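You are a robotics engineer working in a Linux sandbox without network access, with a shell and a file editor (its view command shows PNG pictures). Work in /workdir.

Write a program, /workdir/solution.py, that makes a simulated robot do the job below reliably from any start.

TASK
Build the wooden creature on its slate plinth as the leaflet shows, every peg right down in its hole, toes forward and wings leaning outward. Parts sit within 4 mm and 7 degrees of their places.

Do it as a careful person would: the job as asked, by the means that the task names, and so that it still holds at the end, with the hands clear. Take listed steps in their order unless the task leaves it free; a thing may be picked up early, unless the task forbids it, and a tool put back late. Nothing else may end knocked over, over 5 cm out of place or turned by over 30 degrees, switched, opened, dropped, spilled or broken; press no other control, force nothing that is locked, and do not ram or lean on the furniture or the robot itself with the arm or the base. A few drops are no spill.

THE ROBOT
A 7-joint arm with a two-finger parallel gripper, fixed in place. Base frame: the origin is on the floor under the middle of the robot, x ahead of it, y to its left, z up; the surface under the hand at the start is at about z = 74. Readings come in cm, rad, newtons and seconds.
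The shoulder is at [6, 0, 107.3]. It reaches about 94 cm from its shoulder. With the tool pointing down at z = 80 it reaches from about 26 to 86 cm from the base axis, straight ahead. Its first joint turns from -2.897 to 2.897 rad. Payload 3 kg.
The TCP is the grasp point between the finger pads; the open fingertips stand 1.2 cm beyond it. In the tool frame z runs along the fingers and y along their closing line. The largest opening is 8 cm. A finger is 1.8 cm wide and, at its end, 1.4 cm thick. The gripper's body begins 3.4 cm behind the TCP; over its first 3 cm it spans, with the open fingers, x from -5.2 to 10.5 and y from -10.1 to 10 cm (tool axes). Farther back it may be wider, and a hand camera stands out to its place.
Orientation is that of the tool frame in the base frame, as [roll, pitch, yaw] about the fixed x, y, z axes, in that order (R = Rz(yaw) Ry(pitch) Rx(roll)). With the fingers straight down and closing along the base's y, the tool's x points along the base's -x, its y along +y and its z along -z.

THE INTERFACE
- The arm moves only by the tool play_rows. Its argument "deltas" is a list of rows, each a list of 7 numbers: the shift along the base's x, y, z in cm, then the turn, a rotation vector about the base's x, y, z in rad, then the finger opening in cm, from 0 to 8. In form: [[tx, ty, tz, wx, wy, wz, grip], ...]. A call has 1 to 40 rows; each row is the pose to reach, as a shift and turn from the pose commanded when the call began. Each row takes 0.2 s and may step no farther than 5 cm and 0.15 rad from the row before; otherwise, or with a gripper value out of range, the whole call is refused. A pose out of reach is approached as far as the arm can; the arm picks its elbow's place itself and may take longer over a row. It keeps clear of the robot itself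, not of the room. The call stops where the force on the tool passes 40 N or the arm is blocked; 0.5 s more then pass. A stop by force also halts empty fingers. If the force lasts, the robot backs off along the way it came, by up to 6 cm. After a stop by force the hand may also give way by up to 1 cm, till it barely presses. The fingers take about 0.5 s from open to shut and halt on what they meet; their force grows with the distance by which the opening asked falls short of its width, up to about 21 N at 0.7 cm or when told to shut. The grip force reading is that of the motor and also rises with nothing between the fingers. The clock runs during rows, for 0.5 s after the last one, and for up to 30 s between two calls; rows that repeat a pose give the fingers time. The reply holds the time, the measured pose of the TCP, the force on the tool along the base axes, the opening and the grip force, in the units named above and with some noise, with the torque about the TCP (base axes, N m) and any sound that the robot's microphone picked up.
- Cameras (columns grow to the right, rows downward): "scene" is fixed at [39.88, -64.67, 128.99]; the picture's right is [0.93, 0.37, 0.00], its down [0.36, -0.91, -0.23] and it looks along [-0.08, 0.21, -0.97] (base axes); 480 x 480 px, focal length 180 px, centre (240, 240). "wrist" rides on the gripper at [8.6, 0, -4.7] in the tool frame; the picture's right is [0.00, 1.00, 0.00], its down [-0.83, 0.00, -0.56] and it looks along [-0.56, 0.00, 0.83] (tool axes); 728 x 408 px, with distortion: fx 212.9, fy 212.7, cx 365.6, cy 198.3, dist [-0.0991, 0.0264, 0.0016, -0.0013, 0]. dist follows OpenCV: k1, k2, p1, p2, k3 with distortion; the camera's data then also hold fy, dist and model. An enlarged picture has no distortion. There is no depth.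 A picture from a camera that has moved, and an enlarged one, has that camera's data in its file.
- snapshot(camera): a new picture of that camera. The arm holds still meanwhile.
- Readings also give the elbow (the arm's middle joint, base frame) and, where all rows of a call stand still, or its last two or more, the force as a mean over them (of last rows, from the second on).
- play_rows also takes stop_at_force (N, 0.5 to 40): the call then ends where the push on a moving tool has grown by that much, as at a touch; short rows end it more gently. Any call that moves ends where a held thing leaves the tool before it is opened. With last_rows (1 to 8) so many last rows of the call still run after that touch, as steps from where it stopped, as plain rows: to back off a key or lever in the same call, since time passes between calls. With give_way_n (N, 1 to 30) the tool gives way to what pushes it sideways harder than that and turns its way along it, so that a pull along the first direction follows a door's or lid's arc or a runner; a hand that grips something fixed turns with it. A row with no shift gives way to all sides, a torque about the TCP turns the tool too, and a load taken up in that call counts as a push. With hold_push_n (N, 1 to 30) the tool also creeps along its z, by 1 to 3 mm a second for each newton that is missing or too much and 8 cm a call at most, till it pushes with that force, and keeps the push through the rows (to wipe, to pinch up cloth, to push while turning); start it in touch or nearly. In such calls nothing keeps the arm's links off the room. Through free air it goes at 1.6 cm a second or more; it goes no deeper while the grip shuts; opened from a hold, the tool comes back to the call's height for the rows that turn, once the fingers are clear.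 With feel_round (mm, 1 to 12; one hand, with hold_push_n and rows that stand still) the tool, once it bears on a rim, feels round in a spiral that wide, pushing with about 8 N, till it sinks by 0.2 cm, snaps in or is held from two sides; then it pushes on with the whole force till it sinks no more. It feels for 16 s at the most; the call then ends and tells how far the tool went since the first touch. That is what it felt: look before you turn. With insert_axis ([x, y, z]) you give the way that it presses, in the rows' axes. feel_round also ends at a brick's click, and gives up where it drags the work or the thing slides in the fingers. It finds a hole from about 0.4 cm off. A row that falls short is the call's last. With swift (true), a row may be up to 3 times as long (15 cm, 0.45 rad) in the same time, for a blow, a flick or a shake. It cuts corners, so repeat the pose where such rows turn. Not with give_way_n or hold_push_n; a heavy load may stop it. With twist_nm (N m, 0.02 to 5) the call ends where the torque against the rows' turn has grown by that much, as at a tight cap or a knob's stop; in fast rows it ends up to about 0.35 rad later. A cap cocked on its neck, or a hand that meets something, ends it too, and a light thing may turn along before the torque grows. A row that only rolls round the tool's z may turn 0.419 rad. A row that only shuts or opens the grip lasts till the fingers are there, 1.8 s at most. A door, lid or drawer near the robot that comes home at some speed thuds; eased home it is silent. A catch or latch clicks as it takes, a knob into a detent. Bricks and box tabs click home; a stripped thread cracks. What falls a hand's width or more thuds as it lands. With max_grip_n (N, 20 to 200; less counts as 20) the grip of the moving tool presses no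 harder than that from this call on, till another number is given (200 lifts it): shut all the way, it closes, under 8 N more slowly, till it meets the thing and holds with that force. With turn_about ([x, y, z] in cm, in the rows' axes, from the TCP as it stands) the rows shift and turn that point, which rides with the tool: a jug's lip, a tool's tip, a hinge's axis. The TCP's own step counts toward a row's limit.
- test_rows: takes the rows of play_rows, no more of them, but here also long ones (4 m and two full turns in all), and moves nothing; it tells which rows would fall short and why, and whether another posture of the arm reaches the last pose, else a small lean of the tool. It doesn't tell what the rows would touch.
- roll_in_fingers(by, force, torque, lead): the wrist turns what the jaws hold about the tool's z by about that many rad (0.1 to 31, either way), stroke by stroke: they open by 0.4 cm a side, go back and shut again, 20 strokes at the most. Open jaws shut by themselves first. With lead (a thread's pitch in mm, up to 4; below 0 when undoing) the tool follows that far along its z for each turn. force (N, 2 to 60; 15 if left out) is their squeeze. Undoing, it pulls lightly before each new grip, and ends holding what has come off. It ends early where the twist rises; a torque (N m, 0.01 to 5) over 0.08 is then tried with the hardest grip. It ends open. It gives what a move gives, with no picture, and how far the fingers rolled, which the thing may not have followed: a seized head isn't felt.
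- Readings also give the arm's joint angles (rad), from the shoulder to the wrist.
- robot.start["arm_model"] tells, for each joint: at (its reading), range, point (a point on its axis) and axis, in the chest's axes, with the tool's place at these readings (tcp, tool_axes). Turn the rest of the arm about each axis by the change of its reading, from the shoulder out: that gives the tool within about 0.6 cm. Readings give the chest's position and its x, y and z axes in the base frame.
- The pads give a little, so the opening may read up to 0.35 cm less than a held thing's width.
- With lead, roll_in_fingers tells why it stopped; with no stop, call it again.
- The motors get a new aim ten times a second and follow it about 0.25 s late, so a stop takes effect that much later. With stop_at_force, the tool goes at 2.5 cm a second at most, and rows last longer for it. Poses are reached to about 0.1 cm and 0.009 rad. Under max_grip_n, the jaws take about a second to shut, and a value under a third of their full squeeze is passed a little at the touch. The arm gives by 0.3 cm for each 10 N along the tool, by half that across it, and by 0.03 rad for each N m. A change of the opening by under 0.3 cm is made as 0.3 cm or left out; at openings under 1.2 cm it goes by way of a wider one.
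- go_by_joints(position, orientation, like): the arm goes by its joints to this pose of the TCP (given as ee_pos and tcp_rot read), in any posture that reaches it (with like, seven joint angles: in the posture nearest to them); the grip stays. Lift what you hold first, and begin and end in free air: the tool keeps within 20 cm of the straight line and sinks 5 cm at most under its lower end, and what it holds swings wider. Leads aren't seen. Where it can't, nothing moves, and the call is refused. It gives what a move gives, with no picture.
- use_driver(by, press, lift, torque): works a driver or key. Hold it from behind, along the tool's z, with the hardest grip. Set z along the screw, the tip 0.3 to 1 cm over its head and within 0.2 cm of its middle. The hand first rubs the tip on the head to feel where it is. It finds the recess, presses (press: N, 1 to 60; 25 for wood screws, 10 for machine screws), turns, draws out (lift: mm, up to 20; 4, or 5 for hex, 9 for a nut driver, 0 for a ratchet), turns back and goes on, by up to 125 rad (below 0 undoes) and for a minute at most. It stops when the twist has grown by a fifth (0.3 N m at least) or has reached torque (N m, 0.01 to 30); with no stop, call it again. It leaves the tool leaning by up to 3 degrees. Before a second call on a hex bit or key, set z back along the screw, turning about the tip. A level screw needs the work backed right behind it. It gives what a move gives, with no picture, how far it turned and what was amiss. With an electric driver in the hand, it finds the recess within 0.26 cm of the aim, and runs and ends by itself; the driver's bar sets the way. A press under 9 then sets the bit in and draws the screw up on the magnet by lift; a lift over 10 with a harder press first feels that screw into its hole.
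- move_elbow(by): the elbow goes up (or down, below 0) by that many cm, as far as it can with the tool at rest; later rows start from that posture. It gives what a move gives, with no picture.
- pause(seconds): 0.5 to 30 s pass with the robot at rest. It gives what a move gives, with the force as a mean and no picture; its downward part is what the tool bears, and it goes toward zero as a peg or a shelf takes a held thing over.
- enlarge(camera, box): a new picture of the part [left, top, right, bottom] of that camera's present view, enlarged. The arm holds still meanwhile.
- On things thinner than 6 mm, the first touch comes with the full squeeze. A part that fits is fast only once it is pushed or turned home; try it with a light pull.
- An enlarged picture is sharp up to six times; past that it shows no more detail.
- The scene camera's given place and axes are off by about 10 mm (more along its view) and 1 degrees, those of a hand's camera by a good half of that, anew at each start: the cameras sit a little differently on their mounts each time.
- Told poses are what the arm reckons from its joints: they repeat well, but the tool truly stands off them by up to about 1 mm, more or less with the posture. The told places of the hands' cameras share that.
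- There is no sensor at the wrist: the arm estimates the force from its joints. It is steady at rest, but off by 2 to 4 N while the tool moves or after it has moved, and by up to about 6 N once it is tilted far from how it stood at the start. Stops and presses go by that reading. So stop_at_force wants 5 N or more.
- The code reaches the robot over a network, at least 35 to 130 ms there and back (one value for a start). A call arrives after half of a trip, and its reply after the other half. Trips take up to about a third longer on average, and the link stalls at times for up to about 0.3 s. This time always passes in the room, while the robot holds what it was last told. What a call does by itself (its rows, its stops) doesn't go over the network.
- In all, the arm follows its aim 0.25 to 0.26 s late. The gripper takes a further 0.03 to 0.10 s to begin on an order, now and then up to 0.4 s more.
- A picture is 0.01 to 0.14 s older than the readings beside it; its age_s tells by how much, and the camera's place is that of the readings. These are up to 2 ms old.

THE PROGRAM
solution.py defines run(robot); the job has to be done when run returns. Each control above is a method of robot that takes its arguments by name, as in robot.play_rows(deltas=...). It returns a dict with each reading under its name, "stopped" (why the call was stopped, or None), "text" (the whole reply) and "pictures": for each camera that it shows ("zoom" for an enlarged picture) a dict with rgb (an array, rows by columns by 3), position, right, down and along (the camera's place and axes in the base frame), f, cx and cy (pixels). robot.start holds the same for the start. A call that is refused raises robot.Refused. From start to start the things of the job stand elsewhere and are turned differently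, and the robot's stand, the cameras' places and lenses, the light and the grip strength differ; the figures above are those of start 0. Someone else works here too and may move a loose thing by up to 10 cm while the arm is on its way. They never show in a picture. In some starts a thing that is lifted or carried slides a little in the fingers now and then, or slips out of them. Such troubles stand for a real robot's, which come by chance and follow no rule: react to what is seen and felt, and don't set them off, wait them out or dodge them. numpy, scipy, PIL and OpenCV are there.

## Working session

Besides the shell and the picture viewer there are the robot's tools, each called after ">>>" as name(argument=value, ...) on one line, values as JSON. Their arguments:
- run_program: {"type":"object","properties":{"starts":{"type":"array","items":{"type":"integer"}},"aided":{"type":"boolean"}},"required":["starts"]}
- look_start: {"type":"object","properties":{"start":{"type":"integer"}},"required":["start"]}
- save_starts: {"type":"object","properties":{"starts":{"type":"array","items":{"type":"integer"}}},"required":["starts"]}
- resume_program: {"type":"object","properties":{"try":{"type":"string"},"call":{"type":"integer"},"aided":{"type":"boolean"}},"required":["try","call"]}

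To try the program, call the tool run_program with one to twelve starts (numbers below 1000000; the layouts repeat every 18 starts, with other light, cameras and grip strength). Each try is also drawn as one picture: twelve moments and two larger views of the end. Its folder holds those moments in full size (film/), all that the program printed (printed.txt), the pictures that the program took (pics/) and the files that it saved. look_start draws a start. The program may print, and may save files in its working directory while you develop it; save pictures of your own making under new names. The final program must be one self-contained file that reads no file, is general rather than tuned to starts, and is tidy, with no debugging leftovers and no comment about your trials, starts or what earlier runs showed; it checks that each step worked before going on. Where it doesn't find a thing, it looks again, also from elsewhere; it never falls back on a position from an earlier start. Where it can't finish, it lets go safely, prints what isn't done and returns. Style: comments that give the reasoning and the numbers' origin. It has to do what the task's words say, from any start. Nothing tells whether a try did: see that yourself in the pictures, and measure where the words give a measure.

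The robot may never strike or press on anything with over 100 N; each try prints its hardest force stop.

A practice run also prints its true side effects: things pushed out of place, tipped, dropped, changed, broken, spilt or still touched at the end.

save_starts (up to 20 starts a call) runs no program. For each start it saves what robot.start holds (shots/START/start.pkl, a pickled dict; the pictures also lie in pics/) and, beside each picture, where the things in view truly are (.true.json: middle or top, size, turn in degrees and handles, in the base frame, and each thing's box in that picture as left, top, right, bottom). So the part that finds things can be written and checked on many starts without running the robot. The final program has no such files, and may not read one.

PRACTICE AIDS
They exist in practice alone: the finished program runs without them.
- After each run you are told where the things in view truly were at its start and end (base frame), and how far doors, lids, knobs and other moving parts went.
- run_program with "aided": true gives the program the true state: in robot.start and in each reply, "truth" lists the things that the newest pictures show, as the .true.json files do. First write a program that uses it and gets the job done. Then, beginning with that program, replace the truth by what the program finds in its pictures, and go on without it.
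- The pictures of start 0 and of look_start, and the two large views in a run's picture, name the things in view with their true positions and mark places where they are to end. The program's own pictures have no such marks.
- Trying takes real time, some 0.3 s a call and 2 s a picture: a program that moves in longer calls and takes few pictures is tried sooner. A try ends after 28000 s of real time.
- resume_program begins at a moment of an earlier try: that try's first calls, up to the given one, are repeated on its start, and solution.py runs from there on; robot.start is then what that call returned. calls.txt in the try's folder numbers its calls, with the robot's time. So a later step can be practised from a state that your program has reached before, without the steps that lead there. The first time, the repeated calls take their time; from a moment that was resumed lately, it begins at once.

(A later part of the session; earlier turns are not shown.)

```bash
cd /workdir && cat dev/showcalls.py; cat dev/calls.py; cat dev/lib.py | head -120
```

```text
# showcalls.py RUN:START call... : montage of the pictures of those calls
from lib import *
L=load_rec(rundir(sys.argv[1])); ims=[]
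for k in sys.argv[2:]:
    r=L[int(k)][2]
    for p in r['pictures'].values():
        im=cv2.imdecode(p['rgb'],1)[...,::-1].copy(); cv2.putText(im,k,(5,25),0,.8,(0,255,255),2); ims.append(im)
sheet(ims,h=310)
# calls.py RUN:START from to
from lib import *
from scipy.spatial.transform import Rotation as Ro
L=load_rec(rundir(sys.argv[1])); last=None
for k,(n,kw,r) in enumerate(L):
    if isinstance(r,str): print(k,n,'REFUSED',r); continue
    if int(sys.argv[2])<=k<=int(sys.argv[3]):
        if n=='play_rows':
            d=np.array(kw['deltas'][-1]); got=np.r_[np.array(r['ee_pos'])-last['ee_pos'],(Ro.from_euler('xyz',r['tcp_rot'])*Ro.from_euler('xyz',last['tcp_rot']).inv()).as_rotvec()]
            print(k,len(kw['deltas']),{a:b for a,b in kw.items() if a!='deltas'} or '',d[:3].round(2),d[3:6],'err',(got-d[:6])[:3].round(2),(got-d[:6])[3:],'F',r['wrist_force'],'op',r['opening'],(r['stopped'] or '')[:30])
            if len(sys.argv)>4: print(r['text'].split('chest axes')[-1][60:])
        else: print(k,n)
    if r.get('ee_pos') is not None: last=r
import sys,glob,pickle
sys.path.insert(0,'/workdir/dev')
def src(*pre):
    g={"OFFLINE":1}
    for f in sorted(glob.glob('/workdir/dev/src/*.py')):
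        if not pre or f.split('/')[-1][:2] in pre: exec(compile(open(f).read(),f,'exec'),g)
    return {k:v for k,v in g.items() if not k.startswith('__')}
import numpy as np, cv2
np.set_printoptions(suppress=True,linewidth=200,precision=3)
from rect import tile
def pics(run):
    L=pickle.load(open(f'/workdir/runs/{run}/log.pkl','rb')); P=[]
    for r in L:
        p=list(r['pictures'].values())[0]; p['tag']=r.get('tag'); p['q']=r.get('q'); P.append(p)
    return P
def overlay(G,view,items,reach=.1,sc=1.5,crop=True,pad=25):
    im=np.clip(cv2.resize(view.rgb,None,fx=sc,fy=sc)*1.3,0,255).astype('u1')[...,::-1].copy(); U=[]
    for shape,T in items:
        k,at,found,n,w=G['match_edges'](view,shape,T,reach); u=view.project(G['carry'](T,at))[0]; U.append(u)
        for a,b,ww in zip(u,found,w):
            ok=ww>.3 and np.linalg.norm(a-b)*view.project(T[:3,3])[1]/view.f<.06
            cv2.circle(im,tuple(((a+.5)*sc*16-8).astype(int)),20,(0,255,0) if ok else (0,0,255),-1,cv2.LINE_AA,4)
    U=np.vstack(U)
    if crop and len(U):
        a=np.maximum((U.min(0)*sc-pad).astype(int),0); b=(U.max(0)*sc+pad).astype(int); im=im[a[1]:b[1],a[0]:b[0]]
    return im
def sheet(ims,h=300,W=1700,out='/workdir/dev/t.png'):
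    rows=[[]];w=0
    for i in ims:
        s=min(h/i.shape[0],2*h/i.shape[1]); i=cv2.resize(i,None,fx=s,fy=s,interpolation=cv2.INTER_AREA); c=np.zeros((h+1,i.shape[1]+2,3),'u1'); c[:i.shape[0],:i.shape[1]]=i[:h+1]
        if w+c.shape[1]>W: rows.append([]); w=0
        rows[-1].append(c); w+=c.shape[1]
    cv2.imwrite(out,tile([np.hstack(r) for r in rows],1))
class Refused(Exception): pass
class Done(BaseException): pass
def unpack(rep):
    rep=dict(rep); rep['pictures']={k:dict(p,rgb=cv2.imdecode(p['rgb'],1)) for k,p in rep['pictures'].items()}; return rep
def rundir(n): a,b=str(n).split(':'); return glob.glob(f'/workdir/runs/{int(a):03d}_start{b}')[0]
class Replay:
    Refused=Refused
    def __init__(s,n,stop=None):
        s.log=load_rec(rundir(n)); s.start=unpack(s.log[0][2]); s.k=0; s.stop=stop
    def __getattr__(s,n):
        def f(**kw):
            s.k+=1
            if s.k>=len(s.log) or (s.stop and s.k>s.stop): raise Done()
            m,kw0,rep=s.log[s.k]
            if m!=n: print('DIVERGED at',s.k,n,m); raise Done()
            if isinstance(rep,str): raise Refused(rep)
            return unpack(rep)
        return f
class Mock:
    """perfect kinematics, pictures are the start's"""
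    Refused=Refused
    def __init__(s,n,G):
        s.start=pickle.load(open(f'/workdir/shots/{n}/start.pkl','rb')); s.G=G; s.k=G['Kinematics'](s.start); s.r=dict(s.start); s.calls=0
        s.T=G['pose'](s.r['ee_pos'],G['Rotation'].from_euler('xyz',s.r['tcp_rot']).as_matrix()); s.q=np.array([s.r['joint angles']])
    def rep(s):
        s.calls+=1; return dict(s.r,ee_pos=s.T[:3,3].tolist(),tcp_rot=s.G['Rotation'].from_matrix(s.T[:3,:3]).as_euler('xyz').tolist(),**{'joint angles':s.q[0].tolist()})
    def go(s,deltas):
        G=s.G; q=s.q; ok=True
        for d in deltas:
            T=G['pose'](s.T[:3,3]+d[:3],G['turn'](d[3:6])@s.T[:3,:3]); q,st=s.k.solve(T[None],q,10); ok&=bool(st[0])
        return T,q,ok
    def play_rows(s,deltas,**kw):
        assert 0<len(deltas)<=40
        P=[np.eye(4)]+[s.G['pose'](d[:3],s.G['turn'](d[3:6])) for d in deltas]
        for a,b in zip(P,P[1:]): d,w=s.G['apart'](a,b); assert d<=5 and w<=.15,(d,w)
        s.T,s.q,ok=s.go(deltas); s.r['opening']=deltas[-1][6]; return s.rep()
    def test_rows(s,deltas): s.calls+=1; return dict(text='ok' if s.go(deltas)[2] else 'would fall short')
    def go_by_joints(s,position,orientation,like):
        G=s.G; s.T=G['pose'](position,G['Rotation'].from_euler('xyz',orientation).as_matrix()); s.q=np.array([like]); print('by joints'); return s.rep()
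    def move_elbow(s,by): s.q=s.k.solve(s.T[None],s.q,20,True)[0]; return s.rep()
    def enlarge(s,camera,box): s.calls+=1; return dict(pictures=dict(zoom=s.start['pictures']['wrist']))

def truth(n):
    L=pickle.load(open('/workdir/dev/layouts.pkl','rb'))[int(str(n).split(':')[-1])%18]; return list(L.values())
def draw(G,view,things,sc=1,col=(255,255,255),im=None):
    if im is None: im=np.clip(cv2.resize(view.rgb,None,fx=sc,fy=sc)*1.3,0,255).astype('u1')[...,::-1].copy()
    for t in things:
        k,at,_=G['visible_edges'](view,t.shape,t.T); u=view.project(G['carry'](t.T,at))[0]
        for a in u: cv2.circle(im,tuple(((a+.5)*sc*16-8).astype(int)),9,col,-1,cv2.LINE_AA,4)
    return im
def report(G,shop,n):
    T=truth(n)
    for p in shop.parts:
        d,t=min(((np.linalg.norm(p.middle-t['centre']),t) for t in T),key=lambda x:x[0]); tilt=np.degrees(np.arccos(p.T[2,2]))
        bad=d>.35 or p.shape.name not in t['name'] or abs(tilt-t['tilt'])>5
        if bad or getattr(p,'score',1)<.6: print('  ',p.shape.name,p.middle.round(1),'score',round(getattr(p,'score',0),2),'|',t['name'],round(d,2),'tilt',round(tilt),t['tilt'],'BAD' if bad else '')
    print(n,'lacking',[s.name for s in shop.lacking(shop.parts)])
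def mockshop(G,k):
    d=pickle.load(open(f'/workdir/dev/lay_{k}.pkl','rb')); W=G['Workshop']; w=W.__new__(W); w.arm=G['Arm'](Mock(k,G)); w.camera=G["Camera"](w.arm); w.parts=[]; w.shaken=False; w.set_board(d['board'])
    S={s.name:s for s in G['KIT']}; w.parts=[G['Thing'](S[n],T,None if h is None else w.holders[h]) for n,T,h in d['parts']]; return w
def at_call(G,n,call):
    """Builder with the last snapshot before the call and the arm as at the call"""
    d=rundir(n); L=load_rec(d); S=pickle.load(open(d+'/states.pkl','rb')); c=max(k for k in S if k<call); s=S[c]
    R=Replay.__new__(Replay); R.log=L; R.start=start_of(n); R.k=call; R.stop=None
    W=G['Workshop']; w=W.__new__(W); w.arm=G['Arm'](R); w.camera=G["Camera"](w.arm); w.parts=[]; w.shaken=False; w.set_board(s['board']); w.plinth.T=s['plinth']
    w.camera.mount,w.camera.grey,w.camera.told=s['mount'],s['grey'],s['told']; N={x.name:x for x in G['KIT']}; seats=[x for st in G['STEPS'] for x in st]
    w.parts=[G['Thing'](N[p[0]],p[1]) for p in s['parts']]; T=w.things(); b=G['Builder'](w)
    for t,p in zip(w.parts,s['parts']):
        t.into,t.seat=None if p[2] is None else T[p[2]],None if p[3] is None else seats[p[3]]
        b.checked[t] = 3 if p[4] is True else int(p[4])
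    if not L: return b
    nm,kw,r=next(x for x in L[call::-1] if not isinstance(x[2],str) and x[2].get('ee_pos') is not None and x[0]!='test_rows')
    w.arm.note(r); w.arm.grip=kw['deltas'][-1][6] if 'deltas' in kw else r['opening']
    return b

def load_rec(d,first=False):
    L=[]
    for name in glob.glob(d+'/rec.pkl')+sorted(glob.glob(d+'/rec_*.pkl')):
        f=open(name,'rb')
        while True:
            try: x=pickle.load(f)
            except Exception: break
            if isinstance(x,list): return x
            L.append(x)
            if first: return L
    return L
def start_of(n):
```

```bash
cd /workdir && n=$(grep -n "TROUBLE" runs/050_start306/log.txt | head -1 | cut -d: -f1); sed -n "$((n-30)),\$p" runs/050_start306/log.txt | grep -v -E "elbow|slid \[|review|FOLLOW|by way|by joints|bend" | cut -c1-200; head -14 runs/050_start306/log.txt | cut -c1-250
```

```text
[1277] inspect [  2.4 -27.9  75.6] 3 []
[1291] inspect [ 19.7 -12.8  75.6] 3 []
[1322] inspect [ 42.1 -23.4  75.6] 3 [('horn', 0.6), ('horn', 0.62)]
[1322] searched, lacking []
[1337] inspect [ 41.  -25.5  74.7] 3 [('horn', 0.35), ('horn', 0.05)]
[1337] TROUBLE the horn is not where it was
[1368] inspect [ 42.8 -39.9  86.1] 3 [('horn', 0.0), ('horn', 0.01)]
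[1373] inspect [ 39.5 -36.6  75.6] 1 [('horn', 0.01)]
[1389] inspect [ 41.  -25.6  75.6] 3 [('horn', 0.45)]
[1425] inspect [ 40.7 -28.2  75.6] 3 [('horn', 0.65), ('horn', 0.07)]
[1425] searched, lacking []
[1448] SEAT orange crest 3 0.63 ([-0.02, -0.12, 0.07], [-0.04, 0.003, -0.108])
[1458] inspect [ 41.  -25.5  74.8] 3 [('horn', 0.47), ('horn', 0.49)]
[1458] TROUBLE the horn is not where it was
[1473] searched, lacking []
[1494] inspect [ 41.  -25.5  74.7] 3 [('horn', 0.34), ('horn', 0.08)]
[1494] TROUBLE the horn is not where it was
[1519] inspect [ 42.8 -39.9  86.1] 3 [('horn', 0.02)]
[1529] inspect [ 41.7 -23.7  75.6] 3 [('horn', 0.63), ('horn', 0.63)]
[1529] searched, lacking []
[1554] SEAT orange crest 3 0.67 ([0.01, -0.1, 0.06], [-0.028, -0.002, -0.131])
[1566] inspect [ 41.  -25.5  74.7] 3 [('horn', 0.33), ('horn', 0.07)]
[1566] TROUBLE the horn is not where it was
[1581]   finds horn [ 41.  -25.5  74.7] 0.64
[1581] searched, lacking []
[1599] SEAT orange crest 3 0.66 ([0.0, -0.08, 0.07], [-0.016, -0.0, -0.108])
[1609] inspect [ 41.  -25.5  74.7] 3 [('horn', 0.45), ('horn', 0.06)]
[1609] TROUBLE the horn is not where it was
[1624]   finds horn [ 41.1 -25.5  74.8] 0.51
[1624] searched, lacking []
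[1644] SEAT orange crest 3 0.71 ([0.02, -0.12, 0.03], [-0.039, -0.022, -0.104])
[1660] inspect [ 41.1 -25.5  74.8] 3 [('horn', 0.36), ('horn', 0.07)]
[1660] TROUBLE the horn is not where it was
[1674] searched, lacking []
[1692] SEAT orange crest 3 0.6 ([0.02, -0.12, 0.04], [-0.061, -0.004, -0.06])
[1705] inspect [ 41.1 -25.5  74.7] 3 [('horn', 0.39), ('horn', 0.02)]
[1705] TROUBLE the horn is not where it was
[1729] inspect [ 42.8 -39.9  86.1] 3 [('horn', 0.02)]
[1738] inspect [ 41.7 -23.7  75.6] 3 [('horn', 0.62), ('horn', 0.61)]
[1738] searched, lacking []
[1759] inspect [ 41.  -25.5  74.7] 3 [('horn', 0.43), ('horn', 0.06)]
[1759] TROUBLE the horn is not where it was
[1773]   finds horn [ 41.  -25.5  74.7] 0.61
[1773] searched, lacking []
[1791] SEAT orange crest 3 0.66 ([0.0, -0.13, 0.03], [-0.061, -0.001, -0.062])
[1804] inspect [ 41.  -25.5  74.7] 3 [('horn', 0.44), ('horn', 0.45)]
[1804] TROUBLE the horn is not where it was
[1820]   finds horn [ 41.1 -25.5  74.7] 0.64
[1820] searched, lacking []
[1840] SEAT orange crest 3 0.71 ([0.01, -0.11, 0.02], [-0.041, -0.014, -0.098])
[1851] inspect [ 41.1 -25.5  74.7] 3 [('horn', 0.46), ('horn', 0.47)]
[1851] TROUBLE the horn is not where it was
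[1874] inspect [ 42.8 -39.9  86.1] 3 [('horn', 0.01)]
[1884] inspect [ 41.1 -25.5  75.6] 3 [('horn', 0.51), ('horn', 0.51)]
[1884] searched, lacking []
[1908] SEAT orange crest 3 0.66 ([0.01, -0.13, 0.04], [-0.048, -0.021, -0.117])
[1921] inspect [ 41.  -25.5  74.7] 3 [('horn', 0.58), ('horn', 0.59)]
[1921]   moved by ([-0.0, -0.0, -0.03], [0.005, 0.005, 0.019]) [ 41.02 -25.51  74.71]
[1921] MOVE horn 10.5 p0 w1.5 g0.7 t8/10 c0.5/0.4 table
[1925]   before grasp 0.79 ([0.0, 0.01, -0.03], [0.002, 0.0, -0.0])
[1928]   at grasp ([0.01, 0.04, 0.01], [0.002, 0.001, 0.002]) [ 0.1  0.5 -1.9]
[1929]   shut 1.33 1.46 [ 0.1  0.4 -1.9]
[1931]   in hand 0.93 ([0.0, -0.01, 0.01], [0.001, 0.004, -0.001]) 1.33
[1934]   in hand 0.82 ([-0.02, 0.01, -0.01], [-0.001, 0.005, -0.003]) 1.33
[1934]   slid? 0.87 ([-0.07, 0.01, 0.02], [-0.001, 0.015, -0.008]) 
[1935]   laid ([0.01, 0.01, -0.04], [-0.006, 0.001, 0.001]) [-0.1  0.5 -3.3] 
[1936]   opened 2.02 [ 0.1  0.8 -3.6]
[1948] inspect [54.  -8.8 74.7] 3 [('horn', 0.69)]
[1948]   moved by ([0.04, -0.0, -0.04], [0.001, -0.001, -0.009]) [54.04 -8.85 74.71]
[1948] MOVE horn 6.4 p0 w1.5 g1.1 t9/84 c0.4/2.4 head
[1954]   before grasp 0.65 ([-0.01, 0.01, 0.0], [0.004, 0.001, 0.0])
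[1960]   at grasp ([-0.02, -0.04, 0.01], [0.002, 0.004, 0.0]) [-0.1  0.9 -2.3]
[1961]   shut 1.3 1.46 [-0.6  0.8 -3.6]
[1963]   in hand 0.79 ([-0.03, -0.0, -0.03], [0.0, 0.001, 0.003]) 1.3
[1963]   slid? 0.83 ([0.03, -0.0, -0.1], [0.0, 0.006, 0.005]) 
[1969]   in hand 0.88 ([0.04, 0.01, 0.02], [-0.002, -0.008, 0.003]) 1.3
[1969]   slid? 0.9 ([-0.02, 0.01, -0.11], [0.003, -0.005, 0.002]) 
[1969]   bearer 0.74 ([-0.04, 0.01, -0.0], [-0.0, 0.0, -0.0])
[1974]   over hole ([0.06, 0.03, 1.61], [-0.001, -0.001, 0.002]) [ 5.2  0.6 -6.2]
[1975]   down ([0.03, 0.06, -0.03], [-0.001, -0.001, -0.0]) [ 5.2 -0.5 -3.4] 
[1976]   in hand 0.62 ([0.0, -0.02, -0.01], [0.002, -0.002, -0.001]) 1.3
[1976]   slid? 0.62 ([-0.02, -0.02, -0.01], [-0.0, -0.002, -0.003]) 
[1976]   seen ([0.05, 0.07, -0.03], [0.001, 0.0, 0.002])
[1977]   opened 2.01 [ 5.7 -0.9 -5.7]
[1990] SEAT horn 3 0.91 ([-0.03, 0.02, -0.03], [0.005, -0.009, -0.012])
[4]     elbow [-0.64 -0.64 -0.44] [0.03 0.  ] 
[8]     elbow [-0.72 -0.18 -0.04] [0.06 0.  ] 
[25]     elbow [-0.21 -0.21  0.  ] [0.03 0.  ] 
[53]     elbow [-0.47 -0.47 -0.07] [0.04 0.  ] 
[57]     elbow [-0.38 -0.23  0.  ] [0.12 0.  ] 
[66]     elbow [-0.27 -0.27 -0.  ] [0.02 0.  ] 
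[67] inspect [ 30.8 -60.4  75.6] 3 [('horn', 0.03)]
[76] inspect [ 57.2 -34.7  75.6] 3 [('horn', 0.03)]
[79]     elbow [-0.48 -0.48 -0.07] [0.04 0.  ] 
[83]     elbow [-0.21 -0.21  0.04] [0.04 0.  ] 
[87]     elbow [-0.34 -0.34 -0.  ] [0.01 0.  ] 
[94]     elbow [-0.24 -0.24 -0.  ] [0.01 0.  ] 
[101]     elbow [-0.73 -0.73 -0.42] [0.03 0.  ] 
[105]     elbow [-0.67 -0.67 -0.45] [0.02 0.  ] 
```

```bash
cd /workdir && cat dev/src/60_workshop.py
```

```text
# ---------------------------------------------------------------------------- what is where

def usual(shape, T):
    """Where two poses look alike, these parts are more likely to be upright."""
    return 0.85 if shape in (BODY, HEAD, TAIL, RED_CREST, ORANGE_CREST) and T[2, 2] < 0.8 else 1.0


def plainest(shape, T, board):
    """Of the poses in which a horn or the ruff is just the same, the one nearest to the way its model lies."""
    if shape is HORN:
        return T @ pose(R=turn((np.arctan2(*-T[2, 1::-1]) - np.arctan2(*shape.rests[0][1::-1])) * EZ))
    if shape is RUFF:
        upright = T @ pose(2 * shape.middle, turn(np.pi * EX)) if T[2, 2] < 0 else T
        quarters = np.round((heading(board) - heading(upright)) / (np.pi / 2))
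        return upright @ pose(R=turn(quarters * np.pi / 2 * EZ))
    return T


class Workshop:
    """The robot's picture of the board and the parts, kept up to date by looking."""

    def __init__(self, robot):
        self.arm = Arm(robot)
        self.camera = Camera(self.arm)
        self.parts, self.calibrated, self.shaken = [], False, False

    def set_board(self, board):
        self.board, self.holders, self.surroundings = board, board_fittings(board), Thing(SURROUNDINGS, board)
        self.plinth = Thing(PLINTH, shifted(board, PLINTH_HEIGHT * EZ))
        self.move_board(np.eye(4))

    def move_board(self, change):
        """Notes that the board has moved, with its holders and what stands in them."""
        self.board = change @ self.board
        for holder, moved in zip(self.holders, board_fittings(self.board)):
            holder.T = moved.T
        for part in self.parts:
            part.T = change @ part.T if part.into in self.holders else part.T
        self.furniture = Heights(self.board, [Thing(BOARD, self.board), self.surroundings, *self.holders])

    def creature(self):
        return [self.plinth, *(part for part in self.parts if part.seat)]

    def creature_middle(self):
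        corners = np.vstack([carry(thing.T, thing.shape.corners) for thing in self.creature()])
        return (corners.min(0) + corners.max(0)) / 2

    def things(self, without=None):
        return [thing for thing in (self.plinth, *self.holders, *self.parts) if thing is not without]

    def heights(self, without=None):
        return self.furniture.plus([thing for thing in (self.plinth, *self.parts) if thing is not without])

    def floor(self, points):
        """The height of table, mat or plinth under these places."""
        x, y, _ = carry(inverse(self.board), points).T
        on_mat = (x > BOARD_X[0]) & (x < BOARD_X[1]) & (y > BOARD_Y[0]) & (y < BOARD_Y[1])
        on_plinth = np.all(np.abs(carry(inverse(self.plinth.T), points)[..., :2]) < (8.5, 4.8), axis=-1)
        return np.where(on_plinth, MAT + PLINTH_HEIGHT, np.where(on_mat, MAT, TABLE))

    def unexplored(self):
        """Until the parts are found, the tallest one (the tail in its holder) may be anywhere."""
        anywhere = Shape("parts", "any").box((-50, 50), (-30, 40), (0, 10.5)).done(10.0)
        return self.heights().plus([Thing(anywhere, self.board)])

    def board_views(self):
        """Wide pictures, first the one at hand, then from high up all around."""
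        yield View(self.arm.robot.start["pictures"]["scene"])
        for azimuth in (0, -0.7, 0.7, -1.4, 1.4):
            self.arm.move(shifted(self.arm.T, (115 - self.arm.T[2, 3]) * EZ), 4)
            self.arm.move(pose(Kinematics.SHOULDER + 48 * level(azimuth) + 8 * EZ, turn(azimuth * EZ) @ DOWN), 4)
            yield View(self.arm.robot.snapshot(camera="wrist")["pictures"]["wrist"])

    def find_plinth(self):
        """Finds the board, then calibrates the wrist camera on the plinth's edges and holes."""
        for wide in self.board_views():
            board, score = find_board(wide)
            if score < 0.7:
                continue
            self.set_board(board)
            target, heights = self.plinth.T[:3, 3], self.unexplored()
            view = self.camera.look(target, slanting(radial(target), 0.2), 26, 13, heights)
            plinth, score = find_plinth(view, self.plinth.T, 6) if view else (None, 0)
            if score > 0.12:
                break
        else:
            raise Trouble("the plinth is not to be seen")
        mat = view.project(carry(plinth, np.stack(np.broadcast_arrays(
            np.arange(-18, 18.0)[:, None], np.arange(-14, -6.0), -PLINTH_HEIGHT), -1)))[0]
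        self.camera.grey = np.median(view.sample(mat, view.raw)[view.shows(mat)], 0)
        view.balance(self.camera.grey)
        self.set_board(shifted(plinth, -PLINTH_HEIGHT * EZ))
        views, target = [], plinth[:3, 3]
        # Sideways steps show how the camera is turned, turns of the hand where it sits: (yaw, pitch, azimuth, tilt).
        for yaw, pitch, azimuth, tilt in (
                (0, 0, 1.2, 0.6), (0, 0, -1.2, 0.6), (0, -0.3, 0, 0.85), (1.5, 0, 1.5, 0.3),
                (1.5, 0.5, 0, 0.3), (-1.5, 0.4, -1.5, 0), (-1.5, -0.25, -1.5, 0.7), (0, 0, 0, 0.4)):
            if view:
                near, score = find_plinth(view, plinth, 2)
                near, agree = fit(PLINTH, near, [view], spread=(1, 1, 1, 0.02, 0.02, 0.1))
                if agree > 0.4:
                    views.append((view, inverse(view.T) @ near))
                    self.camera.mount, plinth = calibrate(views, plinth, self.camera.mount)
            R = turn((radial(target) + yaw) * EZ) @ turn(pitch * EY) @ DOWN
            view = self.camera.look(target, slanting(radial(target) + azimuth, tilt), 17, 9, heights, [R])
        if len(views) < 4:
            raise Trouble("the camera could not be calibrated")
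        self.set_board(shifted(plinth, -PLINTH_HEIGHT * EZ))
        self.calibrated = True

    def displace(self, thing, change):
        """Notes that a holder or a piece of the creature has moved; the creature moves as one with its plinth."""
        for moved in [thing] if thing.takes else self.creature():
            moved.T = change @ moved.T

    def follow(self):
        """Finds the creature and the board anew, for both stand loose. If one has slid, the parts may have, too."""
        target = self.plinth.T[:3, 3]
        self.arm.rise(MAT + 18, self.heights())     # clear of the unexplored layer, even with the hand on its side
        views = [view for azimuth in (0.9, -0.9) for view in [self.camera.look(
            target, slanting(radial(target) + azimuth, 0.4), 38, 20, self.unexplored())] if view]
        for things, others, within in ((self.creature(), [], 10),
                                       ([Thing(BOARD, self.board), *self.holders], self.creature(), 6)):
            change = find_slid(things, views, others, within) if views else np.eye(4)
            corners = carry(things[0].T, things[0].shape.corners)
            log("FOLLOW", things[0].shape.name, np.linalg.norm(carry(change, corners) - corners, axis=1).max().round(2))  # DEV
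            # Less than 0.4 cm may be the error of these far views.
            if np.linalg.norm(carry(change, corners) - corners, axis=1).max() > 0.4:
                self.shaken = True
                self.displace(self.plinth, change) if things[0] is self.plinth else self.move_board(change)
        if self.shaken:
            views = self.close_views(self.creature_middle(), 11)
            self.displace(self.plinth, find_slid(self.creature(), views, [], 0.6))

    def wide_views(self, targets, azimuth=0.0):
        """A picture of 15 cm to all sides of each target."""
        heights, views = self.unexplored(), []
        for target in targets:
            tilt = 0.45 if azimuth else 0.35 if np.linalg.norm(target[:2]) > 65 else 0.1
            turns = [turn((heading(self.board) - np.pi / 2) * EZ) @ turn(pitch * EY) @ DOWN for pitch in (0.25, 0)]
            sight = slanting(radial(target) + azimuth, tilt)
            views.append(self.camera.look(target, sight, 28, 15, heights, turns)
                         or self.camera.look(target, sight, 28, 15, heights))
        return [view for view in views if view]

    def survey_views(self, azimuth=0.0):
        """Overlapping pictures of the board and of the table around it."""
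        return self.wide_views(carry(self.board, [(x, y, 0) for x, y in (
            (-30, 8), (-30, -15), (0, -15), (30, -15), (30, 8), (15, 24), (-15, 24))]), azimuth)

    def close_views(self, target, field, count=3):
        """Pictures of a place from well apart, out of those that the arm can get."""
        heights, views = self.heights(), []
        sights = [(1.45, 0.55), (0, 0.75), (-1.45, 0.55), (0.7, 0.7), (-0.7, 0.7), (0, 0.2), (2.6, 0.4), (-2.6, 0.4)]
        if (target - self.arm.T[:3, 3]) @ level(radial(target) + np.pi / 2) < 0:
            sights[0], sights[2] = sights[2], sights[0]
        for azimuth, tilt in sights:
            if len(views) < count:
                views += filter(None, [self.camera.look(target, slanting(radial(target) + azimuth, tilt),
                                                        max(14, 1.7 * field + 3), field, heights)])
        if not views:
            raise Trouble("the camera can't get near enough")
        return views

    def spots(self, view, colour, known):
        """Where the view shows paint of this colour that the known things do not account for."""
        cm = view.f / (view.T[2, 3] - MAT)
        mask = view.mask(colour) * ~view.covered([*known, *view.blockers], int(0.4 * cm))
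        mask = cv2.GaussianBlur(mask, (0, 0), 0.45 * cm)
        rows, columns = np.nonzero((mask > 0.4) & (mask >= cv2.dilate(mask, np.ones((int(2.5 * cm) | 1,) * 2))))
        places = view.on_level(np.c_[columns, rows], MAT + 1)
        # The leaflet, the shirt and the books carry pictures of the creature.
        free = (self.furniture.top(places) < MAT + 2.2) & (np.linalg.norm(places - view.T[:3, 3], axis=1) < 48)
        return thinned(places[free], 1.5)

    def recognise(self, shapes, spot, views, others, hints=(), within=0):
        """For each of the shapes, its best fit near the spot, as (score, Thing); the best first.

        hints are things that may well be there. With within, it may be so far from the spot, and need not lie flat.
        """
        def merit(view):
            pixel, depth = view.project(spot)
            return view.shows(pixel, 2 * view.f / depth) * view.f / depth * unit(view.T[:3, 3] - spot)[2] ** 2

        views = sorted((view for view in views if view.shows(view.project(spot)[0])), key=merit, reverse=True)[:3]
        if not views:
            return []
        floor, perch = float(self.floor(spot)), float(self.furniture.top(spot, -1))
        floors = [floor] + [perch] * (shapes[0] in WINGS and perch > floor + 1)      # a wing may lie on top of a holder
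        if within:
            guesses = [(score, Thing(shape, T)) for shape in shapes
                       for score, T in tumbled_guesses(views, shape, spot, within, others, self.furniture.plus(others))]
        else:
            guesses = [(score * usual(shape, T), Thing(shape, T)) for shape in shapes for z in floors
                       for score, T in lying_guesses(views[0], shape, spot, z)]
        guesses.sort(key=lambda guess: -guess[0])
        hints = [*hints, *(Thing(shape, holder.T, holder) for holder in self.holders for shape in shapes if shape in
                           holder.takes and np.linalg.norm(carry(holder.T, shape.middle)[:2] - spot[:2]) < 6)]
        best = {}
        for k, (promise, guess) in enumerate([(1, hint) for hint in hints] + guesses[:32]):
            so_far = max([0, *(score for score, _ in best.values())])
            if promise < 0.3 or so_far > 0.65 and (k > len(hints) + 6 or promise < guesses[0][0] - 0.2):
                break
            score, thing = self.refit(guess, views, others, (0.7, 0.4, 0.25, 0.15))
            if score > best.get(guess.shape, (0,))[0]:
                best[guess.shape] = score, thing
        return sorted(best.values(), key=lambda b: -b[0])

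    def refit(self, guess, views, others, reaches):
        """Fits a loose part; gives the score and the part anew."""
        if guess.into:
            T, agree = fit(guess.shape, guess.T, views, others, reaches, (0.2, 0.2, 0.07, 0.02, 0.02, 0.04),
                           frame=guess.T)
        else:
            T, agree = fit(guess.shape, guess.T, views, others, reaches, (1, 1, 0.7, 0.2, 0.2, 0.3), floor=self.floor)
        thing, skin = Thing(guess.shape, T, guess.into), carry(T, guess.shape.skin(0.4))
        score = agree * paint_share(guess.shape, T, views, others) * usual(guess.shape, T)
        if not guess.into:      # it neither sinks into things nor floats above them
            gap = min([(skin[:, 2] - self.furniture.top(skin)).min(),
                       *(outside(thing, other).min() for other in others)])
            off = max((self.floor(skin) - skin[:, 2]).max(), gap, 0)
            score /= 1 + off ** 2 + any(overlap(thing, other, -0.1) for other in others)
        return score, thing

    def examine(self, shapes, spot, field, others, hints=()):
        """Looks closely for one of the shapes within field cm of a spot; gives the part, or None, and the views."""
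        views = self.close_views(spot, field)
        fits = self.recognise(shapes, spot, views, others, hints)
        if not fits or fits[0][0] < 0.65:
            fits += self.recognise(shapes, spot, views, others, within=max(field - 2, 3))
        log("inspect", spot.round(1), len(views), [(t.shape.name, round(float(s), 2)) for s, t in fits])  # DEV
        score, thing = max(fits, key=lambda f: f[0], default=(0, None))
        if score < 0.5:
            return None, views
        thing.T = plainest(thing.shape, thing.T, self.board)
        return self.refit(thing, views, others, (0.15, 0.1))[1], views

    def lacking(self, parts):
        lacking = list(KIT)
        for thing in parts:
            lacking.remove(thing.shape)
        return lacking

    def wanted(self, colours):
        return [shape for shape in dict.fromkeys(self.lacking(self.parts)) if shape.colour in colours]

    def take_stock(self, views, colour):
        """Adds the lacking parts of a colour that the views show clearly; gives the two likeliest other spots."""
        shapes, found, sure, tried = self.wanted([colour]), [], [], []
        for view in views if shapes else ():
            for spot in self.spots(view, colour, self.parts):
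                pixel = np.round(view.project(spot)[0]).astype(int)
                if view.covered(sure, 3)[pixel[1], pixel[0]] or any(np.linalg.norm(spot - t) < 1.5 for _, t in tried):
                    continue
                fits = self.recognise(shapes, spot, views, self.things() + sure)
                tried.append((fits[0][0] if fits else 0, spot))
                found += fits
                sure += [thing for score, thing in fits[:1] if score > 0.65]
        for score, thing in sorted(found, key=lambda f: -f[0]):
            if (score > 0.5 and thing.shape in self.lacking(self.parts)
                    and not any(overlap(thing, other) for other in self.parts)):
                thing.score = score  # DEV
                log("  finds", thing.shape.name, thing.middle.round(1), round(score, 2)) if score < 0.65 else None  # DEV
                self.parts.append(thing)
        doubtful = []
        for _, spot in sorted(tried, key=lambda t: -t[0]):
            known = [(part.middle, part.shape.radius) for part in self.parts if part.shape.colour == colour]
            if all(np.linalg.norm((spot - place)[:2]) > radius
                   for place, radius in known + [(other, 5) for other in doubtful]):
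                doubtful.append(spot)
        return doubtful[:2]

    def update(self, views):
        """Forgets the loose parts that the views don't find in their places, and adds those that they do show.

        Gives the spots that are worth a closer look, with their colours.
        """
        for thing in [thing for thing in self.parts if not thing.seat]:
            others = self.things(without=thing)
            showing = [view for view in views if view.shows(view.project(carry(thing.T, thing.shape.corners))[0]).all()
                       and in_sight(view, thing.shape, thing.T, others)]
            if showing and self.refit(thing, showing, others, (0.2, 0.15))[0] < 0.45:
                log("  forgets", thing.shape.name, thing.middle.round(1))  # DEV
                self.parts.remove(thing)
        return [(spot, [colour]) for colour in PAINTS for spot in self.take_stock(views, colour)]

    def search_views(self, lost):
        """Sets of pictures: around where a part was lost, then all over, then all over from the sides."""
        if lost and not self.shaken:
            yield [view for azimuth in (1.4, -1.4) for view in self.wide_views([np.r_[lost.middle[:2], MAT]], azimuth)]
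        self.shaken = False
        yield from map(self.survey_views, (0, 1.3, -1.3))

    def search(self, lost=None):
        """Looks around until no part is lacking. A part that has fallen may also be caught on the creature."""
        doubts, examined = [(self.creature_middle(), PAINTS)] * bool(self.parts), []
        for views in self.search_views(lost):
            for spot, colours in doubts + self.update(views):
                shapes = self.wanted(colours)
                if shapes and all(np.linalg.norm(spot - other) > 2 for other in examined):
                    examined.append(spot)
                    field = 11 if colours is PAINTS else max(shape.radius for shape in shapes) + 3
                    with contextlib.suppress(Trouble):      # a spot may be out of the camera's reach
                        hints = [lost] if lost and lost.shape in shapes else []
                        self.parts += filter(None, self.examine(shapes, spot, field, self.things(), hints)[:1])
            if not self.lacking(self.parts):
                break
        log("searched, lacking", [s.name for s in self.lacking(self.parts)])  # DEV
```

```bash
cd /workdir/dev && export OMP_NUM_THREADS=1; python calls.py 50:306 1326 1337 | grep enlarge; grep -n "horn" ../runs/050_start306/log.txt | head -24 | cut -c1-160; cat src/30_vision.py | sed -n 1,260p
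```

```text
1328 enlarge
1332 enlarge
1336 enlarge
7:[67] inspect [ 30.8 -60.4  75.6] 3 [('horn', 0.03)]
8:[76] inspect [ 57.2 -34.7  75.6] 3 [('horn', 0.03)]
33:[173] inspect [45.5 11.1 75.6] 3 [('horn', 0.08)]
39:[185] inspect [33.6 -0.  75.6] 3 [('horn', 0.03)]
40:[185] searched, lacking ['horn']
364:[992] inspect [ 42.8 -39.9  84.7] 3 [('horn', 0.04)]
372:[1020] inspect [ 30.9 -60.3  75.6] 3 [('horn', 0.06)]
401:[1113] inspect [33.5  0.1 75.6] 3 [('horn', 0.14)]
411:[1131] inspect [ 69.4 -49.3  75.6] 3 [('horn', 0.07), ('horn', 0.09)]
412:[1131] searched, lacking ['horn']
415:[1142] inspect [ 64.2 -33.2  75.3] 3 [('horn', 0.85)]
417:[1142] MOVE horn 5.9 p0 w1.5 g1.1 t10/84 c0.5/1.9 head
436:[1180] SEAT horn 3 0.93 ([-0.03, 0.02, -0.02], [-0.006, 0.002, -0.027])
439:[1212] inspect [ 42.8 -39.9  86.1] 3 [('horn', 0.01)]
442:[1227] inspect [ 30.9 -60.4  75.6] 3 [('horn', 0.06)]
443:[1236] inspect [ 57.3 -34.7  75.6] 3 [('horn', 0.03)]
459:[1322] inspect [ 42.1 -23.4  75.6] 3 [('horn', 0.6), ('horn', 0.62)]
477:[1337] inspect [ 41.  -25.5  74.7] 3 [('horn', 0.35), ('horn', 0.05)]
478:[1337] TROUBLE the horn is not where it was
487:[1368] inspect [ 42.8 -39.9  86.1] 3 [('horn', 0.0), ('horn', 0.01)]
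491:[1373] inspect [ 39.5 -36.6  75.6] 1 [('horn', 0.01)]
498:[1389] inspect [ 41.  -25.6  75.6] 3 [('horn', 0.45)]
504:[1425] inspect [ 40.7 -28.2  75.6] 3 [('horn', 0.65), ('horn', 0.07)]
512:[1439] review horn 0.9 ([-0.02, 0.03, 0.01], [0.012, 0.009, 0.002])


# ---------------------------------------------------------------------------- pictures

def ramp(x, low, high):
    return np.clip((x - low) / (high - low), 0, 1)


def tint(rgb):
    """Redness, blueness and lightness of colours that are scaled so that the grey mat reads 100."""
    r, g, b = np.moveaxis(np.log(np.maximum(rgb, 0) + 10), -1, 0)
    return r - g, b - g, (r + g + b) / 3 - np.log(110)


def likeness(colour, rgb):
    """From 0 to 1, how much pixels look like a paint. The ramps lie between the paints' measured tints."""
    red, blue, light = tint(rgb)
    if colour == "teal":
        return ramp(-red, 0.2, 0.45)
    if colour == "purple":
        return ramp(blue, 0.15, 0.35) * ramp(red, 0.03, 0.15)
    if colour == "yellow":
        return ramp(-blue, 0.6, 0.85) * ramp(-red, -0.42, -0.3)
    if colour == "orange":
        return ramp(red - blue, 0.95, 1.25) * ramp(red, 0.3, 0.42) * ramp(-blue - 0.7 * red, 0.0, 0.2)
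    if colour == "red":
        return ramp(red, 0.65, 0.9)
    if colour in ("peg", "holder"):
        return ramp(red - blue, 0.15, 0.35) * ramp(-red, -0.9, -0.7) * ramp(-blue, 0.0, 0.1)
    if colour == "cream":
        return ramp(red - blue, 0.05, 0.14) * ramp(-red, -0.3, -0.2) * ramp(-blue, 0.0, 0.06)
    if colour == "grey":
        return ramp(-np.hypot(red, blue), -0.22, -0.1)
    return np.ones_like(light)


class View:
    """A picture as an ideal pinhole camera would have taken it, and that camera's pose."""

    def __init__(self, picture, mount=np.eye(4), grey=(130, 130, 130), blockers=()):
        self.f, self.centre = picture["f"], np.array([picture["cx"], picture["cy"]]) - 0.5
        self.raw = picture["rgb"]
        if picture.get("dist") is not None:
            lens = np.array([[self.f, 0, self.centre[0]], [0, picture["fy"], self.centre[1]], [0, 0, 1]])
            ideal = lens.copy()
            ideal[1, 1] = self.f
            self.raw = cv2.undistort(self.raw, lens, np.asarray(picture["dist"], float), None, ideal)
        self.size = np.array(self.raw.shape[1::-1])
        axes = Rotation.from_matrix(np.c_[picture["right"], picture["down"], picture["along"]]).as_matrix()
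        self.told = pose(picture["position"], axes)
        self.T = self.told @ mount
        self.blockers = list(blockers)      # the gripper, and what it holds
        self.balance(grey)

    def balance(self, grey):
        self.rgb = cv2.GaussianBlur(self.raw.astype(np.float32), (0, 0), 0.7) * (100 / np.float32(grey))
        self.masks = {}

    def project(self, points, T=None):
        """Pixels and depths."""
        T = self.T if T is None else T
        local = (points - T[:3, 3]) @ T[:3, :3]
        depth = np.maximum(local[..., 2], 0.5)
        return self.centre + self.f * local[..., :2] / depth[..., None], depth

    def on_level(self, pixels, z):
        ray = np.insert((np.asarray(pixels) - self.centre) / self.f, 2, 1, axis=-1) @ self.T[:3, :3].T
        return self.T[:3, 3] + ray * ((z - self.T[2, 3]) / np.minimum(ray[..., 2:], -1e-3))

    def shows(self, pixels, border=2):
        return np.all((pixels > border) & (pixels < self.size - 1 - border), axis=-1)

    def sample(self, pixels, image=None):
        pixels = pixels.astype(np.float32)
        return cv2.remap(self.rgb if image is None else image, pixels[..., 0], pixels[..., 1],
                         cv2.INTER_LINEAR, borderMode=cv2.BORDER_REPLICATE)

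    def mask(self, colour):
        if colour not in self.masks:
            like = likeness(colour, self.rgb)
            if colour == "cream":
                # Its hue is nearly the table's, only less red by about 0.05; it holds more blue than what is around it.
                size, rgb = int(2.2 * self.f / (self.T[2, 3] - TABLE)) | 1, cv2.GaussianBlur(self.rgb, (0, 0), 1)
                red, wooden = tint(rgb)[0], like > 0.9
                if wooden.mean() > 0.2:
                    like *= ramp(max(np.median(red[wooden]), 0.13) - red, 0.005, 0.035)
                bluer = cv2.morphologyEx(np.log(rgb[..., 2] + 10), cv2.MORPH_TOPHAT, np.ones((size, size)))
                like *= ramp(bluer, 0.07, 0.17)
            self.masks[colour] = like.astype(np.float32)
        return self.masks[colour]

    def paint(self, shape):
        return self.mask(shape.colour) + (self.mask("orange") if shape is TAIL else 0)

    def outlines(self, shape, T):
        """The outlines of the shape's colours in the picture, the far ones first."""
        seen = sorted(((*self.project(carry(T, corners)), colour) for corners, colour in shape.patches),
                      key=lambda patch: -patch[1].mean())
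        return [(cv2.convexHull(pixels.astype(np.float32))[:, 0], colour) for pixels, _, colour in seen]

    def covered(self, things, margin=0, bare=True):
        """The pixels that these things take up; without bare, only those with the things' main paint."""
        image = np.zeros(self.raw.shape[:2], np.uint8)
        for thing in things:
            for outline, colour in self.outlines(thing.shape, thing.T):
                cv2.fillConvexPoly(image, np.round(outline).astype(np.int32),
                                   int(bare or colour not in ("peg", "pale")))
        return cv2.dilate(image, np.ones((2 * margin + 1,) * 2)) > 0


# ---------------------------------------------------------------------------- fitting models to edges

def in_the_way(view, shape, T, others):
    """Those of the other things that may hide a part of the shape."""
    eye, middle = view.T[:3, 3], carry(T, shape.middle)
    sight = middle - eye
    return [other for other in [*view.blockers, *others] if np.linalg.norm(
        other.middle - eye - sight * np.clip((other.middle - eye) @ sight / (sight @ sight), 0, 1)
    ) < shape.radius + other.shape.radius]


def visible_edges(view, shape, T, others=()):
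    """The edge samples that the view should show: their numbers, their places, and the way outward."""
    s = shape.samples
    eye = carry(inverse(T), view.T[:3, 3])
    sight = unit(eye - s["at"])
    f1, f2 = (s["n1"] * sight).sum(1), (s["n2"] * sight).sum(1)
    outline = s["kind"] == Shape.OUTLINE
    k = np.flatnonzero(np.where(outline, f1 * f2 < 0, f1 > 0.2) & (np.abs((s["along"] * sight).sum(1)) < 0.95))
    k = k[view.shows(view.project(carry(T, s["at"][k]))[0], 6)]
    k = k[~shape.hides(eye, s["at"][k])]
    n1, n2, kind = s["n1"][k], s["n2"][k], s["kind"][k, None]
    out = unit(np.cross(s["along"][k], sight[k]))
    out *= np.sign((out * np.where(kind == Shape.OUTLINE, n1 + n2, n2)).sum(1))[:, None]
    # A rounded edge stands back from the sharp one by its radius times this.
    back = ((n1 + n2) * out).sum(1) / np.maximum(1 + (n1 * n2).sum(1), 0.3) - 1
    at = s["at"][k] - out * (s["rounding"][k] * np.maximum(back, 0))[:, None]
    clear = np.ones(len(k), bool)
    for other in in_the_way(view, shape, T, others):
        into = inverse(other.T)
        clear &= ~other.shape.hides(carry(into, view.T[:3, 3]), carry(into @ T, at + 0.3 * sight[k]), -0.03)
    return k[clear], at[clear], out[clear]


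def in_sight(view, shape, T, others):
    """Whether the view should show enough of the shape's edges (4 cm of them) to judge by."""
    return len(visible_edges(view, shape, T, others)[0]) > 26


def match_edges(view, shape, T, reach, others=()):
    """Searches across each visible edge, up to reach cm either way, for its image.

    Gives the samples' numbers and own places, the pixels found, the search directions and weights.
    """
    k, at, out = visible_edges(view, shape, T, others)
    if len(k) == 0:
        return k, at, np.zeros((0, 2)), np.zeros((0, 2)), np.zeros(0)
    s = shape.samples
    u, depth = view.project(carry(T, at))
    along = unit(view.project(carry(T, at + 0.01 * s["along"][k]))[0] - u)
    normal = np.c_[along[:, 1], -along[:, 0]]
    normal *= np.sign((normal * (view.project(carry(T, at + 0.01 * out))[0] - u)).sum(1))[:, None]
    span = max(reach * view.f / np.median(depth), 1.5)
    step = max(0.75, span / 16)
    half = int(np.ceil(span / step))
    offsets = np.arange(-half - 4, half + 5) * step
    line = u[:, None] + offsets[None, :, None] * normal[:, None]
    rgb = sum(view.sample(line + t * along[:, None]) for t in (-1.5, 0, 1.5)) / 3
    red, blue, light = tint(rgb)

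    def jump(x, d):
        return x[:, 4 + d:x.shape[1] - 4 + d] - x[:, 4 - d:x.shape[1] - 4 - d]

    kind, colour = s["kind"][k, None], s["colour"][k]
    # Shadows change lightness alone, so along outlines a change of hue counts for more.
    strength = np.where(kind == Shape.RIM, np.maximum(-jump(light, 2), 0),
                        np.sqrt(jump(red, 2) ** 2 + jump(blue, 2) ** 2 + 0.3 * jump(light, 2) ** 2))
    like = np.ones(light.shape)
    for c in set(colour):
        like[colour == c] = likeness(c, rgb[colour == c])
    painted = (colour != "any")[:, None] & (kind != Shape.RIM)
    fits = np.where(painted, (0.1 + 0.9 * like[:, :-8]) * (1 - 0.65 * like[:, 8:]), 0.5)
    score = strength / (strength + 0.12) * fits
    best = (score * np.exp(-0.4 * (offsets[4:-4] / span) ** 2) * (1 + 0.1 * np.log(strength + 0.01))).argmax(1)
    # Blur mixes the two sides' colours, so the edge lies at the centre of the change in plain RGB.
    rows = np.arange(len(k))[:, None]
    near = rgb[rows, best[:, None] + np.arange(9)]
    slope = np.maximum((np.diff(near, axis=1) * unit(near[:, 6] - near[:, 2])[:, None]).sum(2), 0) ** 2
    slope *= np.exp(-0.5 * ((np.arange(8) - 3.5) / 2.5) ** 2)
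    found = offsets[best + 4] + step * (slope @ (np.arange(8) - 3.5)) / (slope.sum(1) + 1e-6)
    return k, at, u + found[:, None] * normal, normal, ramp(score[rows[:, 0], best], 0.05, 0.3)


def fit(shape, T, views, others=(), reaches=(0.5, 0.3, 0.15, 0.1), spread=(1, 1, 1, 0.3, 0.3, 0.3), prior=None,
        frame=None, floor=None):
    """Moves a model until its edges lie on those of the views; gives its pose and the share that agrees.

    spread says how far it may be from the prior pose: shifts of the frame's origin and turns about
    it, in the frame's axes (if left out, the model's middle with the base's axes). floor gives the
    height under points, for a thing that lies loose.
    """
    prior = T if prior is None else prior
    frame = pose(carry(prior, shape.middle)) if frame is None else frame
    axes, pivot = frame[:3, :3], carry(inverse(prior), frame[:3, 3])
    stiffness = 1 / np.square(spread)
    agree = 0.0
    for reach in reaches:
        matches = [(v, *match_edges(v, shape, T, reach, others)[1:]) for v in views]
        if sum(len(m[1]) for m in matches) < 10:
            return T, 0.0
        for _ in range(5):
            rows, errors, weights, pixels = [], [], [], []
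            for view, at, found, normal, weight in matches:
                X = carry(T, at)
                u, depth = view.project(X)
                g = np.c_[normal, -(normal * (u - view.centre)).sum(1) / view.f] @ view.T[:3, :3].T
                rows.append(np.c_[g @ axes, np.cross(X - carry(T, pivot), g) @ axes])
                errors.append((normal * (found - u)).sum(1) * depth / view.f)
                weights.append(weight)
                pixels.append(depth / view.f)
            J, e, w = np.vstack(rows), np.concatenate(errors), np.concatenate(weights)
            # Neighbouring samples share their errors, so each counts as good to 0.7 mm only.
            robust = w / (1 + (e / max(0.3 * reach, 0.03)) ** 2) ** 2 / 0.07 ** 2
            gone = np.r_[(carry(T, pivot) - frame[:3, 3]) @ axes, turn_vector(T[:3, :3] @ prior[:3, :3].T) @ axes]
            normal_matrix = J.T @ (robust[:, None] * J) + np.diag(stiffness)
            pull = J.T @ (robust * e) - stiffness * gone
            if floor:
                X = carry(T, shape.corners)
                gaps = X[:, 2] - floor(X)
                low = gaps < gaps.min() + 0.05
                row = np.r_[axes[2], np.cross(X[low].mean(0) - carry(T, pivot), EZ) @ axes]
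                weight = 300 / (1 + (max(gaps.min(), 0) / 0.3) ** 2) ** 2      # it may lie on something else
                normal_matrix, pull = normal_matrix + weight * np.outer(row, row), pull - weight * gaps.min() * row
            x = np.linalg.solve(normal_matrix, pull)
            T = shifted(turned_about(T, turn(axes @ x[3:]), carry(T, pivot)), axes @ x[:3])
        agree = float(np.mean((w > 0.3) & (np.abs(e) < 0.045 + 0.5 * np.concatenate(pixels))))
    return T, agree


def paint_share(shape, T, views, others):
    """How well the shape's paint fills its outline (three quarters count as all) and ends there."""
    within, around = [], []
    for view in views:
        depth = view.project(carry(T, shape.middle))[1]
        near = [other for other in in_the_way(view, shape, T, others) if other.shape.name != "holder"]
        hidden = view.covered([other for other in near if view.project(other.middle)[1] < depth])
        whole = [view.covered([Thing(shape, T), *near * beside], int(margin * view.f / depth) + 1)
                 for beside, margin in ((0, 0.7), (1, 0.1))]
        within.append(view.paint(shape)[view.covered([Thing(shape, T)], bare=False) & ~hidden])
        around.append(view.paint(shape)[whole[0] & ~whole[1]])
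    within, around = (np.concatenate([*shares, [0]]).mean() for shares in (within, around))
    return min(1, within / (0.55 if shape is HORN else 0.75)) * (1 - around)


def outside(a, b):
    """For points all over one thing, about how far they lie outside the other."""
    if np.linalg.norm(a.middle - b.middle) > a.shape.radius + b.shape.radius:
        return np.array([np.inf])
    points = carry(inverse(b.T) @ a.T, a.shape.skin(0.4))
    return np.min([(points @ planes[:, :3].T + planes[:, 3]).max(1) for planes in b.shape.planes], 0)
```

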